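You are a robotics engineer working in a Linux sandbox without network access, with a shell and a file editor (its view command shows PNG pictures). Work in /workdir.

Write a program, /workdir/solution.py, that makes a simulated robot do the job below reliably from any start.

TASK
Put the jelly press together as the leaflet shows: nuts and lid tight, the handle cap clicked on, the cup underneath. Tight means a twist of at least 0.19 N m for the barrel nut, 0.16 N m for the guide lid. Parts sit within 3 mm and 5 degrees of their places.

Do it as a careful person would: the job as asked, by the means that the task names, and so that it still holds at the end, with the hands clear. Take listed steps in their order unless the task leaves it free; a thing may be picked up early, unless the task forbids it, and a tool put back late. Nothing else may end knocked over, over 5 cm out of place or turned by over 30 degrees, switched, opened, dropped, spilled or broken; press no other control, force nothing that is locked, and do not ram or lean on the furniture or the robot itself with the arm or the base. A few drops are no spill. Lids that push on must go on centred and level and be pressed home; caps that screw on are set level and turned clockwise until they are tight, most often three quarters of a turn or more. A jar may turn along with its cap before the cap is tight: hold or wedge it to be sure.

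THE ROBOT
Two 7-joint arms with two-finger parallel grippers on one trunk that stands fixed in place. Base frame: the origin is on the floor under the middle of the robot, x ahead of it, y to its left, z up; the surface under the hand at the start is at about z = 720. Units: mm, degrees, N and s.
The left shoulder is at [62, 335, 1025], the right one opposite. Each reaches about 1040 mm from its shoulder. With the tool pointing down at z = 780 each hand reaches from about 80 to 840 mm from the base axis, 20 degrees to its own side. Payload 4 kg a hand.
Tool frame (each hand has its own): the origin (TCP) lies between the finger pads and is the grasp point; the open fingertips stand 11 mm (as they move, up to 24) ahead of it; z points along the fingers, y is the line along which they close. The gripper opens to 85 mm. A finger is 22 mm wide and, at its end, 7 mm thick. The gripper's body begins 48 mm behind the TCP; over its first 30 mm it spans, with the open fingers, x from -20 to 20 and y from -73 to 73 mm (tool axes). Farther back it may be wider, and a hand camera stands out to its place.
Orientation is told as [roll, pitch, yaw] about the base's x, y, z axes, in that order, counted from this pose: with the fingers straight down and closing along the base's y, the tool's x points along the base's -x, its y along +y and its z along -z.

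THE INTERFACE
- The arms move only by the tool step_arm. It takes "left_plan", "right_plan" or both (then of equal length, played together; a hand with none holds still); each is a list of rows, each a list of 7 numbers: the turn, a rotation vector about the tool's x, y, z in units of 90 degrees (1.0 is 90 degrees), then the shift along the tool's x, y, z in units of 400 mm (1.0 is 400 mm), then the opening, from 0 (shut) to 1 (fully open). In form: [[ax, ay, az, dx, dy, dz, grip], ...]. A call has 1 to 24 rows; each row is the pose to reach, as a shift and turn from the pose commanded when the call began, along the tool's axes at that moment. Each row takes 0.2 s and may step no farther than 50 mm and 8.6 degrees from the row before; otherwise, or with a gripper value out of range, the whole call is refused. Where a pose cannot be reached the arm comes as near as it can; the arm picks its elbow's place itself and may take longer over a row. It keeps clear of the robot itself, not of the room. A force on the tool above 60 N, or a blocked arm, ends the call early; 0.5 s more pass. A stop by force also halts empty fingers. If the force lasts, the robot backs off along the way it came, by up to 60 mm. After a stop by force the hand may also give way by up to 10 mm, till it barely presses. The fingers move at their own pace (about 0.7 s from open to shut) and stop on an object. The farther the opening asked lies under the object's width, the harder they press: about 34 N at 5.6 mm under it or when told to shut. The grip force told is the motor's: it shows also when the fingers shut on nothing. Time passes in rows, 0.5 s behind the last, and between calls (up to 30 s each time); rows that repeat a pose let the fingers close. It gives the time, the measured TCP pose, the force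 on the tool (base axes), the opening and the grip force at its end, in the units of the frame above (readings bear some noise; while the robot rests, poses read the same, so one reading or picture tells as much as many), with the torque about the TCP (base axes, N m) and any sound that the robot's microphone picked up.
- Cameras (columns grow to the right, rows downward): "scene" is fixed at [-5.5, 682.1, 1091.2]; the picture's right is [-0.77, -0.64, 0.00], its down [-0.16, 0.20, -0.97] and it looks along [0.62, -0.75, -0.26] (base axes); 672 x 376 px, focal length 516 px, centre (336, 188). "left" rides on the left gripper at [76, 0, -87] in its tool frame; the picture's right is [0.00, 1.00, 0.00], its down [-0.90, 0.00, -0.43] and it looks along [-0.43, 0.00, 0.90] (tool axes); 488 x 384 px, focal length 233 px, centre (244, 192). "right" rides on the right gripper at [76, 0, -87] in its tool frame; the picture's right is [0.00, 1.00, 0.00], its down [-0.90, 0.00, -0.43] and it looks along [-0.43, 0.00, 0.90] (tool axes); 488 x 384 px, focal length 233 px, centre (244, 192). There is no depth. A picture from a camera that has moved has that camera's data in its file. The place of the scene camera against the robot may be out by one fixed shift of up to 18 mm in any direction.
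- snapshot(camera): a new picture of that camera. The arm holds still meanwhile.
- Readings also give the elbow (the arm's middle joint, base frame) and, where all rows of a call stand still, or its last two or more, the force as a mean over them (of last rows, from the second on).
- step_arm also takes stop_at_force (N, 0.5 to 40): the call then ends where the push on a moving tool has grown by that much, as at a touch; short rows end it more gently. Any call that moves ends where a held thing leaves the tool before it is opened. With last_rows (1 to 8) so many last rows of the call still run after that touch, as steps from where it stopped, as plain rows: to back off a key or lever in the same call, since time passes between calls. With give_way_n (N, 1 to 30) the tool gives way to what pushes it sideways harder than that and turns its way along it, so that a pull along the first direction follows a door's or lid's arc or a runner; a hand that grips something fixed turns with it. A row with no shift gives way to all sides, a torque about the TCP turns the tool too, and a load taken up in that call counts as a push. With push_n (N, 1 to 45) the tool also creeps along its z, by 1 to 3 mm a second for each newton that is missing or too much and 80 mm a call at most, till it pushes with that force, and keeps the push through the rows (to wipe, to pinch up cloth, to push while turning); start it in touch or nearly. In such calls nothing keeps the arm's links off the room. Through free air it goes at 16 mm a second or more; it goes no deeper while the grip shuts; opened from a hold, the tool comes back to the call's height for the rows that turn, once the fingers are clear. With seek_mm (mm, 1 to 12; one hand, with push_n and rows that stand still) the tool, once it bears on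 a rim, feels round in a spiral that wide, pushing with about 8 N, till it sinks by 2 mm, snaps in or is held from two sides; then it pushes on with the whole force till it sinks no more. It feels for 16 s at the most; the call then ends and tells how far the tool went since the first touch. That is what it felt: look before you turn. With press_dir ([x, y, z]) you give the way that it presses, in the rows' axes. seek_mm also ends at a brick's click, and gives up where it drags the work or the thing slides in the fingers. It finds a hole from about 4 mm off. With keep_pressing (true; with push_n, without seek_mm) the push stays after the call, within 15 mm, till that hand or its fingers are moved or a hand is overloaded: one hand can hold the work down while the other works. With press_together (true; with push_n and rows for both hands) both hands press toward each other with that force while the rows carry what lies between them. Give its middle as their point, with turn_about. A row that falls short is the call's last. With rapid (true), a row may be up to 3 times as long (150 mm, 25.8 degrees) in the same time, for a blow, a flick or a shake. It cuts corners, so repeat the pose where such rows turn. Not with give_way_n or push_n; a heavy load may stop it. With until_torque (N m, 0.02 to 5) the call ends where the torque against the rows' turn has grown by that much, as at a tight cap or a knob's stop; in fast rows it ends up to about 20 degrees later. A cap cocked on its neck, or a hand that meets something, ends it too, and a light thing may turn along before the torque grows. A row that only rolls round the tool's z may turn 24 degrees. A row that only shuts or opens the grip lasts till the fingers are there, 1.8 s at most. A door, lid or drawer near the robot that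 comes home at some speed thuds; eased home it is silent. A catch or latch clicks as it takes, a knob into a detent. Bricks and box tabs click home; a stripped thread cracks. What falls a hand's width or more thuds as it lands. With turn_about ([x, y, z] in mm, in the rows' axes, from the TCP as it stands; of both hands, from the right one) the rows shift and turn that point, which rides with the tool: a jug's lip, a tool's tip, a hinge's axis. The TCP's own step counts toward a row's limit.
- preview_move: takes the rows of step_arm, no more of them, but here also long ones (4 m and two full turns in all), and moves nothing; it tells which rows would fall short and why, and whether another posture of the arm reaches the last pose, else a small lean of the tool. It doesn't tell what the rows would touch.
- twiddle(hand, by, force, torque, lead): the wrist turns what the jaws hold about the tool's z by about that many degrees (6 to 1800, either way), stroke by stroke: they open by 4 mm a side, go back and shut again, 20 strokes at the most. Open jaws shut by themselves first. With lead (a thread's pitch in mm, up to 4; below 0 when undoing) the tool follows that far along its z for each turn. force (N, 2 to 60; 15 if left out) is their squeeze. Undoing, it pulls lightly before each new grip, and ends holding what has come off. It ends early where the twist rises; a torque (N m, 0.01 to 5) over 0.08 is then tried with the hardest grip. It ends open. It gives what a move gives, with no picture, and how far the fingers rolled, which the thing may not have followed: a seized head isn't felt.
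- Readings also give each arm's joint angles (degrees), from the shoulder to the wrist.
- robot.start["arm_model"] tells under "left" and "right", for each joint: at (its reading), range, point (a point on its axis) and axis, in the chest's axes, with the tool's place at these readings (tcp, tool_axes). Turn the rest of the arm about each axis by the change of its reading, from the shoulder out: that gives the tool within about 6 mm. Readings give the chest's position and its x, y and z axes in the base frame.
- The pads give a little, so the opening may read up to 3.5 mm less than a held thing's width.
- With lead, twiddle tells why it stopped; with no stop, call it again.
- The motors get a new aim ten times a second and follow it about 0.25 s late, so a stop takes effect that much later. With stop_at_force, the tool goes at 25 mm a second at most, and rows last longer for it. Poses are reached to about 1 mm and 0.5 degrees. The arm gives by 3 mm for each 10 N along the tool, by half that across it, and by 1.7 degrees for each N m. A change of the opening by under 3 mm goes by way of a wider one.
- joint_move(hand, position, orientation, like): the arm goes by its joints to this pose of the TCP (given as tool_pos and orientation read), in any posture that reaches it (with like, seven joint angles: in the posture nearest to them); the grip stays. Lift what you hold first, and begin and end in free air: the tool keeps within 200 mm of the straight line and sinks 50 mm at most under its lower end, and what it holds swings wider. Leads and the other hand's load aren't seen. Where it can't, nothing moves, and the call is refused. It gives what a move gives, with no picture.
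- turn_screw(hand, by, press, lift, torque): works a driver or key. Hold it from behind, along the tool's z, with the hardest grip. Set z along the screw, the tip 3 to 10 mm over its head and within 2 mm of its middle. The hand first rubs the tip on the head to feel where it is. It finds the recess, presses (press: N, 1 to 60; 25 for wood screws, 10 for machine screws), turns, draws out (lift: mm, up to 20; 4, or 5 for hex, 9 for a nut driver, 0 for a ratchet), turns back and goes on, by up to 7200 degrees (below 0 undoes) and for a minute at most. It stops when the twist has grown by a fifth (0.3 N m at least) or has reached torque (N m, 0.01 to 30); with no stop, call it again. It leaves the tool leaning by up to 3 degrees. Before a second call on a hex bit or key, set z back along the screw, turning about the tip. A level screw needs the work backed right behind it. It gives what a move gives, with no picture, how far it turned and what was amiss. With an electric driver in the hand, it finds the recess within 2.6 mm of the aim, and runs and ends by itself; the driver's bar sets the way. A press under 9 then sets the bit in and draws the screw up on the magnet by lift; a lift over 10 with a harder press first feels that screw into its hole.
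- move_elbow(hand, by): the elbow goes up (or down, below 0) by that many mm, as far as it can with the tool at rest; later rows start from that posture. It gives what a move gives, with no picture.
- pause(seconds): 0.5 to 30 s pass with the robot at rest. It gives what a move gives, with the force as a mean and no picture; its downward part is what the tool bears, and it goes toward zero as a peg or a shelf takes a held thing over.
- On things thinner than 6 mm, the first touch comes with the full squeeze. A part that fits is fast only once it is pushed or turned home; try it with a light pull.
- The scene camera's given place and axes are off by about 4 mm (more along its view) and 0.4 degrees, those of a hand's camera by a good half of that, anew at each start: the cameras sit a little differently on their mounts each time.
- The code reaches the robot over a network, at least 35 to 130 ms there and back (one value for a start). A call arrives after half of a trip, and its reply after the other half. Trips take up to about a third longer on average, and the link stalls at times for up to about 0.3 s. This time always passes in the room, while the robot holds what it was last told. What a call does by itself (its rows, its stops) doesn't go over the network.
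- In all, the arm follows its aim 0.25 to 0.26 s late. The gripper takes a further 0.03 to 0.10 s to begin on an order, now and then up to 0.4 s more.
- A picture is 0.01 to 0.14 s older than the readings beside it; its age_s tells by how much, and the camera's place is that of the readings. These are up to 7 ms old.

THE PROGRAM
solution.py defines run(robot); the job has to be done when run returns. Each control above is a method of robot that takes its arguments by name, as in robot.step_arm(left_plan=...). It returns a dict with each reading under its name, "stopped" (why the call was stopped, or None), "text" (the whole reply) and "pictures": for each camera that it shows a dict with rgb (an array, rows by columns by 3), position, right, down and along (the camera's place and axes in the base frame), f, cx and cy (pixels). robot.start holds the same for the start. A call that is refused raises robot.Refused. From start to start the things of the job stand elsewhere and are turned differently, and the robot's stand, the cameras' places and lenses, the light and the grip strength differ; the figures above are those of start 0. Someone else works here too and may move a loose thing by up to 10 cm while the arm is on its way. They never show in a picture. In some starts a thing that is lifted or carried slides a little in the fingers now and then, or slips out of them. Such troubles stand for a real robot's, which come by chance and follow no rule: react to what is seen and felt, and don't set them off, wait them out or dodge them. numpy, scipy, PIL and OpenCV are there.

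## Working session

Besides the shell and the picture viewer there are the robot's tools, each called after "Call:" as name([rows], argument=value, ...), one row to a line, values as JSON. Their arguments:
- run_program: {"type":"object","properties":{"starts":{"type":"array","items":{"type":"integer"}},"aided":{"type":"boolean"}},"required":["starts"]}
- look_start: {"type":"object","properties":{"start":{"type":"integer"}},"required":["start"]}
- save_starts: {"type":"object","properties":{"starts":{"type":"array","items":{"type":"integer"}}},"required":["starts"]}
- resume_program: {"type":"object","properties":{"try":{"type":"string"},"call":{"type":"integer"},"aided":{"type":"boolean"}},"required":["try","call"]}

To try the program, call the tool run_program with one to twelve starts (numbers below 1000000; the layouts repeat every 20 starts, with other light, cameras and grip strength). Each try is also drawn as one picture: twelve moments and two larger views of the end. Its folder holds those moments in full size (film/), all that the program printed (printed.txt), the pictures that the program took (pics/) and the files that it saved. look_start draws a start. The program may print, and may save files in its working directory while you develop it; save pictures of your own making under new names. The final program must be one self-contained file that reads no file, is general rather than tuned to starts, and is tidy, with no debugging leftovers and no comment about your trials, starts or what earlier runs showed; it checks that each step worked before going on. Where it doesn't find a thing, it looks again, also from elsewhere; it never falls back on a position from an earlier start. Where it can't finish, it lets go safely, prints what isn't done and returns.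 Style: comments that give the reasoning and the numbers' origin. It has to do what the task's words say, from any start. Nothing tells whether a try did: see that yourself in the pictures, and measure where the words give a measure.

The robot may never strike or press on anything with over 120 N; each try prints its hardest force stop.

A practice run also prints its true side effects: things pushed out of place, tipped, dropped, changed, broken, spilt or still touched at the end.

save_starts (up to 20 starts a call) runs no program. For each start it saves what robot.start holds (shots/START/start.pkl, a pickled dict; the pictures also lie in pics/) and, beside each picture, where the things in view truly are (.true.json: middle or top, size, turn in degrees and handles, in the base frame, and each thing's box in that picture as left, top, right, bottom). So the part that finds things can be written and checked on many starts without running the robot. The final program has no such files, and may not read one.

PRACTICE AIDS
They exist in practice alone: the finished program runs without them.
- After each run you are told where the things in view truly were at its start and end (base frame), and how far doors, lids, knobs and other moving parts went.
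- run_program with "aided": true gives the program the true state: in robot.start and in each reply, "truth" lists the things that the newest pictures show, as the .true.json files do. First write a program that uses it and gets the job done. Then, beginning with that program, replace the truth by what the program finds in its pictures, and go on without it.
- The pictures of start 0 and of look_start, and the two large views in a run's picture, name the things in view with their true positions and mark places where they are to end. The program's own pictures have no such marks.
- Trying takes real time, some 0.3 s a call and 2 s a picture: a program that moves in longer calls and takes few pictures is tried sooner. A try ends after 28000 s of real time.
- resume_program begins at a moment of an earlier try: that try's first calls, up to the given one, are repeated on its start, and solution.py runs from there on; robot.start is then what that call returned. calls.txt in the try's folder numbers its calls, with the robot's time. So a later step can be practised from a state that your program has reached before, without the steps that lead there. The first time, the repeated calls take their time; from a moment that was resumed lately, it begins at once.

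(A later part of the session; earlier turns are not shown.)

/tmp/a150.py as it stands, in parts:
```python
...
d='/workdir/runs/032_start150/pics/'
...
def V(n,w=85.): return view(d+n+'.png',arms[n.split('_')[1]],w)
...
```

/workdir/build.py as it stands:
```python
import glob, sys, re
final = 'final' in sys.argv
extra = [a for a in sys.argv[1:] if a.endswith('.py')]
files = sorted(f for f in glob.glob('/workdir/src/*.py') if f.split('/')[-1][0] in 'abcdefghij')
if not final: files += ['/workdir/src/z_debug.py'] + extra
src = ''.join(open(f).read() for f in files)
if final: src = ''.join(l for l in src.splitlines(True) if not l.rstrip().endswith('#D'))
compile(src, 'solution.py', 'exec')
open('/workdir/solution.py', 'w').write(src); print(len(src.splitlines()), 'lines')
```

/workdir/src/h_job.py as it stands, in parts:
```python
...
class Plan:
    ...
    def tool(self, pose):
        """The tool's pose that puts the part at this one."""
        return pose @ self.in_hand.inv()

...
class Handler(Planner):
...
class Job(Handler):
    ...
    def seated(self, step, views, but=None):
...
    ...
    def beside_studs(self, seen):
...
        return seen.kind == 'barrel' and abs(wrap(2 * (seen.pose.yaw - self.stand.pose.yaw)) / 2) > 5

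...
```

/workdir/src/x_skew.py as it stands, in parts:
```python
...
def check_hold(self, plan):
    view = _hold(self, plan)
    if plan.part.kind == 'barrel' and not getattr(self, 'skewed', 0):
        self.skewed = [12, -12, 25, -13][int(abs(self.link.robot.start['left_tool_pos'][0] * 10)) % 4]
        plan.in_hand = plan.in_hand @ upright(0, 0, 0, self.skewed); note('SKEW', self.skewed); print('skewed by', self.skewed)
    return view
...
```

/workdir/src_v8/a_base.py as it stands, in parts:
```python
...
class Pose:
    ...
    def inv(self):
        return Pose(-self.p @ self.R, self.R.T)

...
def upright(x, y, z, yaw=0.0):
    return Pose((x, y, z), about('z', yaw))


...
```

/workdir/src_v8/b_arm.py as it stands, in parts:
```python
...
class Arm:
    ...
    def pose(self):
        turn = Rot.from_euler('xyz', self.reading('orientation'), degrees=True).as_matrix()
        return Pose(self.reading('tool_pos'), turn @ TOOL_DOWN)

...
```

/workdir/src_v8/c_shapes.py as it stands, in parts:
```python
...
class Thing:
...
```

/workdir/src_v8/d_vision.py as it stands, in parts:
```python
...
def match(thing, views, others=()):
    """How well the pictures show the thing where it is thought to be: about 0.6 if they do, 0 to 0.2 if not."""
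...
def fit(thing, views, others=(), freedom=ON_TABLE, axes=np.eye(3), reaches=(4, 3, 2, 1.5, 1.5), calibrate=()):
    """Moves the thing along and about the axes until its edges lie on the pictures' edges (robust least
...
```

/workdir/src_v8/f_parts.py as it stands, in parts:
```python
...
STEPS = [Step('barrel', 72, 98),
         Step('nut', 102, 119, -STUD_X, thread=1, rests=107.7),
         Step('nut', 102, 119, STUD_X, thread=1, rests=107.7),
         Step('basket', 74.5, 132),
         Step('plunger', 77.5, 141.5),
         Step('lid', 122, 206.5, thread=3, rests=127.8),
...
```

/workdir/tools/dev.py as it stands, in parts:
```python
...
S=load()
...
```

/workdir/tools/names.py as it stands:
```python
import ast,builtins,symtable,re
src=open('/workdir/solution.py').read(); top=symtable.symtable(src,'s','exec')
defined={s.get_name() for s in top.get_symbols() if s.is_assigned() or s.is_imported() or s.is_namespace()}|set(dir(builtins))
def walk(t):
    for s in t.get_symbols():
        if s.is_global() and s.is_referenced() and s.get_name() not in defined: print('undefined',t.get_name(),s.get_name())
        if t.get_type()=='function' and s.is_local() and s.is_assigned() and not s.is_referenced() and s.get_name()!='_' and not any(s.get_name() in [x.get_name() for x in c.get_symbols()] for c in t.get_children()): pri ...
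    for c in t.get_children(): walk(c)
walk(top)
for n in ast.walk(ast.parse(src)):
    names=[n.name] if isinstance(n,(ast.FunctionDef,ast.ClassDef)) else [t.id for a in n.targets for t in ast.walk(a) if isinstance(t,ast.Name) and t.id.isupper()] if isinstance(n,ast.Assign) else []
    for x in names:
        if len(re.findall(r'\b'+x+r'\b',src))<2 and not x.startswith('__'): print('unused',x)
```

Call:
run_program(starts=[150,143,136,149], aided=true)

```text
start 150: the program ran to its end; ended at 368 s after 206 calls; force stops 0; side effects: none; picture: runs/033_start150/film.png
truly, at the start (base frame, mm): press stand middle [561.0, -25.0, 779.0], turned -93.0 degrees; catch cup middle [358.0, -179.0, 741.0], turned 154.0 degrees; press barrel middle [548.0, 135.0, 750.0], turned 5.0 degrees; pierced basket middle [407.0, 88.0, 753.0], turned -110.0 degrees; plunger middle [450.0, -219.0, 784.0], turned -37.0 degrees; handle bar middle [343.0, -52.0, 727.0], turned -87.0 degrees; barrel nut middle [656.0, -197.0, 728.0], turned -21.0 degrees; barrel nut middle [562.0, -148.0, 728.0], turned -3.0 degrees; guide lid middle [554.0, -210.0, 736.0], turned 170.0 degrees; handle cap middle [398.0, 161.0, 728.0], turned 134.0 degrees; red tape gun middle [471.0, 273.0, 749.0], turned 2.0 degrees; address label middle [668.0, 276.0, 795.0], turned -90.0 degrees; leaflet middle [817.0, -22.0, 853.0], turned -90.0 degrees; label feeder middle [701.0, 276.0, 757.0], turned -90.0 degrees
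truly, at the end (base frame, mm): press stand middle [561.0, -25.0, 779.0], turned -93.0 degrees; catch cup middle [358.0, -179.0, 741.0], turned 154.0 degrees; press barrel middle [552.0, -25.0, 822.0], turned -93.0 degrees; pierced basket middle [407.0, 88.0, 753.0], turned -110.0 degrees; plunger middle [450.0, -219.0, 784.0], turned -37.0 degrees; handle bar middle [343.0, -52.0, 727.0], turned -87.0 degrees; barrel nut middle [656.0, -197.0, 728.0], turned -21.0 degrees; barrel nut middle [555.0, 40.0, 830.0], turned -2.0 degrees; guide lid middle [554.0, -210.0, 736.0], turned 170.0 degrees; handle cap middle [398.0, 161.0, 728.0], turned 134.0 degrees; brown carton back wall middle [497.0, 476.0, 731.0], turned to 178.0 degrees (shut 90.0, open 0.0); brown carton back bottom flap middle [371.0, 476.0, 731.0], turned to 0.0 degrees (shut 90.0, open 0.0); brown carton right bottom flap middle [375.0, 446.0, 724.0], turned to -0.0 degrees (shut 90.0, open 0.0); brown carton front bottom flap middle [371.0, 616.0, 722.0], turned to 0.0 degrees (shut 90.0, open 0.0); brown carton left wall middle [497.0, 646.0, 728.0], turned to 2.0 degrees (shut 90.0, open 0.0); red tape gun middle [471.0, 273.0, 749.0], turned 2.0 degrees
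truly, parts that move: brown carton right bottom flap turns from 90 (shut) to 0 (open) degrees: -0 at the start, -0 to -0 on the way, -0 at the end; brown carton right wall turns from 90 (shut) to 0 (open) degrees: 2 at the start, 2 to 2 on the way, 2 at the end; brown carton back top flap turns from 90 (shut) to 0 (open) degrees: 0 at the start, 0 to 0 on the way, 0 at the end; brown carton back wall turns from 90 (shut) to 0 (open) degrees: 178 at the start, 178 to 178 on the way, 178 at the end; brown carton back bottom flap turns from 90 (shut) to 0 (open) degrees: 0 at the start, 0 to 0 on the way, 0 at the end; brown carton front bottom flap turns from 90 (shut) to 0 (open) degrees: 0 at the start, 0 to 0 on the way, 0 at the end; brown carton right top flap turns from 90 (shut) to 0 (open) degrees: -0 at the start, -0 to -0 on the way, -0 at the end; brown carton left wall turns from 90 (shut) to 0 (open) degrees: 2 at the start, 2 to 2 on the way, 2 at the end
skewed by -13
the barrel does not show in its place
The press is put together.

start 143: the program ran to its end; ended at 356 s after 187 calls; force stops 0; side effects: none; picture: runs/033_start143/film.png
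truly, at the start (base frame, mm): press stand middle [568.0, 15.0, 779.0], turned 94.0 degrees; catch cup middle [411.0, -147.0, 741.0], turned 78.0 degrees; press barrel middle [547.0, 200.0, 750.0], turned -5.0 degrees; pierced basket middle [366.0, 208.0, 753.0], turned -120.0 degrees; plunger middle [531.0, -146.0, 784.0], turned -110.0 degrees; handle bar middle [372.0, 44.0, 727.0], turned -88.0 degrees; barrel nut middle [420.0, -13.0, 728.0], turned -126.0 degrees; barrel nut middle [445.0, 119.0, 728.0], turned -100.0 degrees; guide lid middle [698.0, -171.0, 736.0], turned -80.0 degrees; handle cap middle [362.0, -54.0, 728.0], turned -137.0 degrees; red tape gun middle [471.0, 323.0, 749.0], turned 2.0 degrees; address label middle [668.0, 326.0, 795.0], turned -90.0 degrees; label feeder middle [701.0, 326.0, 757.0], turned -90.0 degrees; brown carton right wall middle [497.0, 496.0, 724.0], turned to 2.0 degrees (shut 90.0, open 0.0); brown carton right bottom flap middle [375.0, 496.0, 724.0], turned to -0.0 degrees (shut 90.0, open 0.0); brown carton back wall middle [497.0, 526.0, 731.0], turned to 178.0 degrees (shut 90.0, open 0.0)
truly, at the end (base frame, mm): press stand middle [568.0, 15.0, 779.0], turned 94.0 degrees; catch cup middle [411.0, -147.0, 741.0], turned 78.0 degrees; press barrel middle [577.0, 17.0, 822.0], turned -85.0 degrees; pierced basket middle [366.0, 208.0, 753.0], turned -120.0 degrees; plunger middle [531.0, -146.0, 784.0], turned -110.0 degrees; handle bar middle [372.0, 44.0, 727.0], turned -88.0 degrees; barrel nut middle [583.0, -49.0, 830.0], turned -141.0 degrees; barrel nut middle [445.0, 119.0, 728.0], turned -100.0 degrees; guide lid middle [698.0, -171.0, 736.0], turned -80.0 degrees; handle cap middle [362.0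, -54.0, 728.0], turned -137.0 degrees; brown carton back wall middle [497.0, 526.0, 731.0], turned to 178.0 degrees (shut 90.0, open 0.0); brown carton back bottom flap middle [371.0, 526.0, 731.0], turned to 0.0 degrees (shut 90.0, open 0.0); brown carton right bottom flap middle [375.0, 496.0, 724.0], turned to -0.0 degrees (shut 90.0, open 0.0); red tape gun middle [471.0, 323.0, 749.0], turned 2.0 degrees; address label middle [668.0, 326.0, 795.0], turned -90.0 degrees; brown carton back top flap middle [622.0, 526.0, 731.0], turned to 0.0 degrees (shut 90.0, open 0.0)
truly, parts that move: brown carton right wall turns from 90 (shut) to 0 (open) degrees: 2 at the start, 2 to 2 on the way, 2 at the end; brown carton right bottom flap turns from 90 (shut) to 0 (open) degrees: -0 at the start, -0 to -0 on the way, -0 at the end; brown carton back wall turns from 90 (shut) to 0 (open) degrees: 178 at the start, 178 to 178 on the way, 178 at the end; brown carton right top flap turns from 90 (shut) to 0 (open) degrees: -0 at the start, -0 to -0 on the way, -0 at the end; brown carton back bottom flap turns from 90 (shut) to 0 (open) degrees: 0 at the start, 0 to 0 on the way, 0 at the end; brown carton back top flap turns from 90 (shut) to 0 (open) degrees: 0 at the start, 0 to 0 on the way, 0 at the end
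skewed by 12
the barrel does not show in its place
The press is put together.

start 136: the program ran to its end; ended at 352 s after 185 calls; force stops 0; side effects: none; picture: runs/033_start136/film.png
truly, at the start (base frame, mm): press stand middle [518.0, 22.0, 779.0], turned -173.0 degrees; catch cup middle [358.0, -136.0, 741.0], turned -92.0 degrees; press barrel middle [428.0, 182.0, 750.0], turned -159.0 degrees; pierced basket middle [363.0, 30.0, 753.0], turned 135.0 degrees; plunger middle [491.0, -122.0, 784.0], turned 96.0 degrees; handle bar middle [441.0, -138.0, 727.0], turned 89.0 degrees; barrel nut middle [293.0, 50.0, 728.0], turned -156.0 degrees; barrel nut middle [315.0, 105.0, 728.0], turned -23.0 degrees; guide lid middle [585.0, -154.0, 736.0], turned 26.0 degrees; handle cap middle [396.0, -67.0, 728.0], turned 156.0 degrees; address label middle [618.0, 326.0, 795.0], turned -90.0 degrees; red tape gun middle [422.0, 323.0, 749.0], turned 2.0 degrees; label feeder middle [651.0, 326.0, 757.0], turned -90.0 degrees; leaflet middle [748.0, 37.0, 853.0], turned -90.0 degrees; brown carton right top flap middle [568.0, 496.0, 724.0], turned to -0.0 degrees (shut 90.0, open 0.0); brown carton right wall middle [447.0, 496.0, 724.0], turned to 2.0 degrees (shut 90.0, open 0.0)
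truly, at the end (base frame, mm): press stand middle [518.0, 22.0, 779.0], turned -173.0 degrees; catch cup middle [358.0, -136.0, 741.0], turned -92.0 degrees; press barrel middle [516.0, 32.0, 822.0], turned -173.0 degrees; pierced basket middle [363.0, 30.0, 753.0], turned 135.0 degrees; plunger middle [491.0, -122.0, 784.0], turned 96.0 degrees; handle bar middle [441.0, -138.0, 727.0], turned 89.0 degrees; barrel nut middle [293.0, 50.0, 728.0], turned -156.0 degrees; barrel nut middle [581.0, 39.0, 830.0], turned -39.0 degrees; guide lid middle [585.0, -154.0, 736.0], turned 26.0 degrees; handle cap middle [396.0, -67.0, 728.0], turned 156.0 degrees; brown carton back wall middle [447.0, 526.0, 731.0], turned to 178.0 degrees (shut 90.0, open 0.0); brown carton right wall middle [447.0, 496.0, 724.0], turned to 2.0 degrees (shut 90.0, open 0.0); red tape gun middle [422.0, 323.0, 749.0], turned 2.0 degrees; address label middle [618.0, 326.0, 795.0], turned -90.0 degrees; brown carton back bottom flap middle [322.0, 526.0, 731.0], turned to 0.0 degrees (shut 90.0, open 0.0); brown carton right bottom flap middle [326.0, 496.0, 724.0], turned to -0.0 degrees (shut 90.0, open 0.0)
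truly, parts that move: brown carton right top flap turns from 90 (shut) to 0 (open) degrees: -0 at the start, -0 to -0 on the way, -0 at the end; brown carton right wall turns from 90 (shut) to 0 (open) degrees: 2 at the start, 2 to 2 on the way, 2 at the end; brown carton back wall turns from 90 (shut) to 0 (open) degrees: 178 at the start, 178 to 178 on the way, 178 at the end; brown carton back bottom flap turns from 90 (shut) to 0 (open) degrees: 0 at the start, 0 to 0 on the way, 0 at the end; brown carton right bottom flap turns from 90 (shut) to 0 (open) degrees: -0 at the start, -0 to -0 on the way, -0 at the end
skewed by -12
the barrel does not show in its place
The press is put together.

start 149: the program ran to its end; ended at 366 s after 199 calls; force stops 0; side effects: none; picture: runs/033_start149/film.png
truly, at the start (base frame, mm): press stand middle [504.0, 134.0, 779.0], turned -79.0 degrees; catch cup middle [334.0, -18.0, 741.0], turned -128.0 degrees; press barrel middle [474.0, 289.0, 750.0], turned 0.0 degrees; pierced basket middle [316.0, 317.0, 753.0], turned -85.0 degrees; plunger middle [436.0, -23.0, 784.0], turned 164.0 degrees; handle bar middle [361.0, 106.0, 727.0], turned -76.0 degrees; barrel nut middle [630.0, 102.0, 728.0], turned 0.0 degrees; barrel nut middle [320.0, 241.0, 728.0], turned 155.0 degrees; guide lid middle [573.0, -34.0, 736.0], turned -69.0 degrees; handle cap middle [361.0, 189.0, 728.0], turned 127.0 degrees; address label middle [618.0, 426.0, 795.0], turned -90.0 degrees; red tape gun middle [422.0, 423.0, 749.0], turned 2.0 degrees; label feeder middle [651.0, 426.0, 757.0], turned -90.0 degrees; leaflet middle [769.0, 128.0, 853.0], turned -90.0 degrees; brown carton right wall middle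 [447.0, 596.0, 724.0], turned to 2.0 degrees (shut 90.0, open 0.0)
truly, at the end (base frame, mm): press stand middle [504.0, 135.0, 779.0], turned -79.0 degrees; catch cup middle [334.0, -18.0, 741.0], turned -128.0 degrees; press barrel middle [494.0, 132.0, 822.0], turned -79.0 degrees; pierced basket middle [316.0, 317.0, 753.0], turned -85.0 degrees; plunger middle [436.0, -23.0, 784.0], turned 164.0 degrees; handle bar middle [361.0, 106.0, 727.0], turned -76.0 degrees; barrel nut middle [630.0, 102.0, 728.0], turned 0.0 degrees; barrel nut middle [481.0, 197.0, 830.0], turned 131.0 degrees; guide lid middle [573.0, -34.0, 736.0], turned -69.0 degrees; handle cap middle [361.0, 189.0, 728.0], turned 127.0 degrees; red tape gun middle [422.0, 423.0, 749.0], turned 2.0 degrees; address label middle [618.0, 426.0, 795.0], turned -90.0 degrees; brown carton right wall middle [447.0, 596.0, 724.0], turned to 2.0 degrees (shut 90.0, open 0.0); brown carton back wall middle [447.0, 626.0, 731.0], turned to 178.0 degrees (shut 90.0, open 0.0); label feeder middle [651.0, 426.0, 757.0], turned -90.0 degrees; brown carton right top flap middle [568.0, 596.0, 724.0], turned to -0.0 degrees (shut 90.0, open 0.0)
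truly, parts that move: brown carton right wall turns from 90 (shut) to 0 (open) degrees: 2 at the start, 2 to 2 on the way, 2 at the end; brown carton back wall turns from 90 (shut) to 0 (open) degrees: 178 at the start, 178 to 178 on the way, 178 at the end; brown carton right bottom flap turns from 90 (shut) to 0 (open) degrees: -0 at the start, -0 to -0 on the way, -0 at the end; brown carton right top flap turns from 90 (shut) to 0 (open) degrees: -0 at the start, -0 to -0 on the way, -0 at the end; brown carton back bottom flap turns from 90 (shut) to 0 (open) degrees: 0 at the start, 0 to 0 on the way, 0 at the end
skewed by -12
the barrel does not show in its place
The press is put together.
```

```bash
cd /workdir && export OMP_NUM_THREADS=1 OPENBLAS_NUM_THREADS=1 && grep -h -E "SKEW|hold|seated|lowered|pushed|TROUBLE|stand" runs/033_start150/log.txt | cut -c1-170 | head -30; cat > /tmp/c150.py <<'E'
exec(open('/tmp/a150.py').read().split("for n,w in (('063")[0])
Rot=S.Rot
for n,w in (('063_left',63),('070_left',85)):
    v=V(n,w)
    for p,y in (((548,135),5),((596.5,116),6.8)):
        b=S.Thing('barrel',S.upright(*p,720,y)); S.fit(b,[v],reaches=(5,3,2,1.5)); print(n,p,round(S.match(b,[v]),2),b.pose.p.round(1))
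va=V('172_left',63); part=S.Thing('barrel',S.upright(599.3,119.1,720,-2.1)); ih=va.tool.inv()@part.pose; ih.p[1]=0
v=V('177_left',50)
class A: pose=v.tool
class P: arm=A; in_hand=ih; held=S.Thing('barrel',v.tool@ih)
P.part=part
class J: look=staticmethod(lambda arm:v)
S.Handler.check_hold(J,P); d=ih.inv()@P.in_hand; print('new check_hold: shift',d.p.round(1),'turn',round(d.yaw,1))
j=S.Job.__new__(S.Job); j.stand=S.Thing('stand',S.upright(552.6,-24.3,720,-94.25)); j.loose=[]; j.built=[]
class Pal: likeness=staticmethod(lambda *a:1.0)
j.palette=Pal
seen=j.seated(S.STEPS[0],[V('190_left',63)]); print('seated',round(seen.pose.yaw,1),'beside studs',j.beside_studs(seen))
E
python3 /tmp/c150.py
```

```text
   36 stand [0.52, 0.27, 0.28, 0.23] [549.89292428 -25.01749683 720.        ] -93.27260247030686
   83 stand 0.68 err[ 0.1 -0.6  0.5] yaw-0.2 [array([1.17, 0.16, 1.18, 0.04, 0.42, 0.08]), array([-0.71,  2.14, -0.44,  0.12,  0.09,  0.11])]
  118   hold 0.36 0.61 shift [-0.5  0.  -5. ] turn [-0.   1.  -1.2] true err[-0.2 -0.4  5.5] yaw1.4 slid err[-0.1 -0.4  0.5] yaw0.1
  118 SKEW -13
  118   stand 0.69 0.3 err[-0.1 -0.4  0.5] yaw-0.2 was err[ 0.1 -0.6  0.5] yaw-0.2
  127   lowered barrel short 0.8 xy [-0.7 -0.6] [-0.5  0.1  2.5]
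  131   seated barrel 0.68 like 0.58 [ 0.7 -0.5 72. ] 13.0 err[ 0.6  0.3 -0. ] yaw-0.3
  131 TROUBLE the barrel does not show in its place [('left', array([551. , -26.8, 908.4]), 63.6), ('right', array([ 437.7, -478.2, 1080.3]), 85.4)]
  148   seated barrel 0.7 like 0.66 [ 0.4 -0.3 72.2] 13.2 err[0.7 0.5 0.2] yaw0.0
  166   hold 0.52 0.55 shift [-0.3  0.   0.7] turn [-0.   0.7 -0.1] true err[ 0.1 -0.4  0.3] yaw0.6 slid err[ 0.1 -0.4  1. ] yaw0.5
  166   stand 0.69 0.3 err[ 0.2 -0.4  0.5] yaw-0.2 was err[ 0.1 -0.6  0.5] yaw-0.2
  175   lowered barrel short -0.1 xy [ 0.7 -0.4] [-1.1  0.6  1.4]
  179   seated barrel 0.68 like 0.57 [ 0.4  0.5 72.4] 0.1 err[-0.4 -0.5  0.4] yaw-0.1
  212   hold 0.42 0.41 shift [ 0.4 -0.   0.1] turn [ 0.  -3.1  0. ] true err[0.  0.3 0.5] slid err[0.  0.3 0.6]
  212   stand 0.62 0.8 err[ 0.6 -0.8  0.5] yaw-0.0 was err[ 0.1 -0.6  0.5] yaw-0.2
  221   lowered nut short 0.2 xy [-0.6  0.7] [-2.1  1.1  0.4]
  225   seated nut 0.55 like 0.96 [-65.   -0.1 107.8] -0.0 err[-0.3 -0.2 -0.2]
stand [551.1 -25.8 720. ] -92.88 0.6878912442951496 [array([ 0.54,  1.05,  1.3 ,  0.16,  0.46, -0.23]), array([-1.02,  0.68, -0.54, -0.04,  0.15, -0.17])]
063_left (548, 135) 0.55 [548.2 134.3 720. ]
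063_left (596.5, 116) 0.06 [595.3 115.9 720. ]
070_left (548, 135) -0.04 [545.2 137.  720. ]
070_left (596.5, 116) 0.47 [597.4 116.8 720. ]
new check_hold: shift [ 0.3 -0.3 -4.4] turn 6.1Traceback (most recent call last):
  File "/tmp/c150.py", line 17, in <module>
    seen=j.seated(S.STEPS[0],[V('190_left',63)]); print('seated',round(seen.pose.yaw,1),'beside studs',j.beside_studs(seen))
                              ~^^^^^^^^^^^^^^^
  File "<string>", line 5, in V
TypeError: unsupported operand type(s) for +: 'Pose' and 'str'
```

```bash
cd /workdir && export OMP_NUM_THREADS=1 OPENBLAS_NUM_THREADS=1 && sed -i "s/d=ih.inv()@P.in_hand; print('new check_hold: shift',d.p.round(1),'turn',round(d.yaw,1))/e=ih.inv()@P.in_hand/" /tmp/c150.py && python3 /tmp/c150.py | tail -1
python3 build.py final && python3 tools/names.py; rm -rf src_v9; cp -r src src_v9; cp solution.py old/solution_v9_final.py; diff old/solution_v8_final.py solution.py; grep -n -E "note\(|#D|open\(|pickle|truth" solution.py; awk 'length>120' solution.py | wc -l
```

```text
seated -82.8 beside studs True
1912 lines
unused local previews count
unused local finger_pieces depth
unused local finger_pieces side
unused local right_way_round knurl
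unused local right_way_round collar
unused local upright_holds skew_cost
unused local find_first overhead
unused local spare_ways spot
unused local plan_room count
unused local insert stood
unused local adjust grasps
unused local adjust held
unused run
1562,1563c1562,1566
<         if turn:
<             fit(held, [view], freedom=(0, 0, 0, 0, 0, turn), axes=axes, reaches=reaches)
---
>         if turn:        # 8 pixels at the ear's hole are only some 4 degrees, so the fit starts from several turns
>             rolled = [Thing(kind, held.pose @ upright(0, 0, 0, yaw)) for yaw in range(-16, 17, 4)]
>             for guess in rolled:
>                 fit(guess, [view], freedom=(0, 0, 0, 0, 0, turn), axes=axes, reaches=reaches)
>             held = max(rolled, key=lambda guess: match(guess, [view]))
1647c1650,1651
<         """The step's part if the views show it in its place, else None. Only the cup has play, along its rails."""
---
>         """The step's part if the views show it in its place, else None. The cup has play along its rails, and
>         the bar and the barrel may be turned any way."""
1650c1654
<                                   range(0, 180, 15) if step.kind == 'bar' else (0,))
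---
>                                   range(0, 180, {'bar': 15, 'barrel': 5}.get(step.kind, 180)))
1658a1663,1667
>     def beside_studs(self, seen):
>         """The barrel sinks just as deep with its ears beside the studs. That takes a turn of 10 degrees or more
>         (8.4 + 3 mm at 65), while with the studs in the ears' holes it has under 1."""
>         return seen.kind == 'barrel' and abs(wrap(2 * (seen.pose.yaw - self.stand.pose.yaw)) / 2) > 5
> 
1691,1692c1700,1702
<         if len(self.built) == self.done and step.kind in self.missing():
<             self.built += filter(None, [self.seated(step, views)])
---
>         seen = len(self.built) == self.done and step.kind in self.missing() and self.seated(step, views)
>         if seen:
>             (self.loose if self.beside_studs(seen) else self.built).append(seen)
1759c1769,1770
<         if not self.seated(step, [self.look(plan.arm)], but=self.built[-1]):
---
>         seen = self.seated(step, [self.look(plan.arm)], but=self.built[-1])
>         if not seen or self.beside_studs(seen):
0
```

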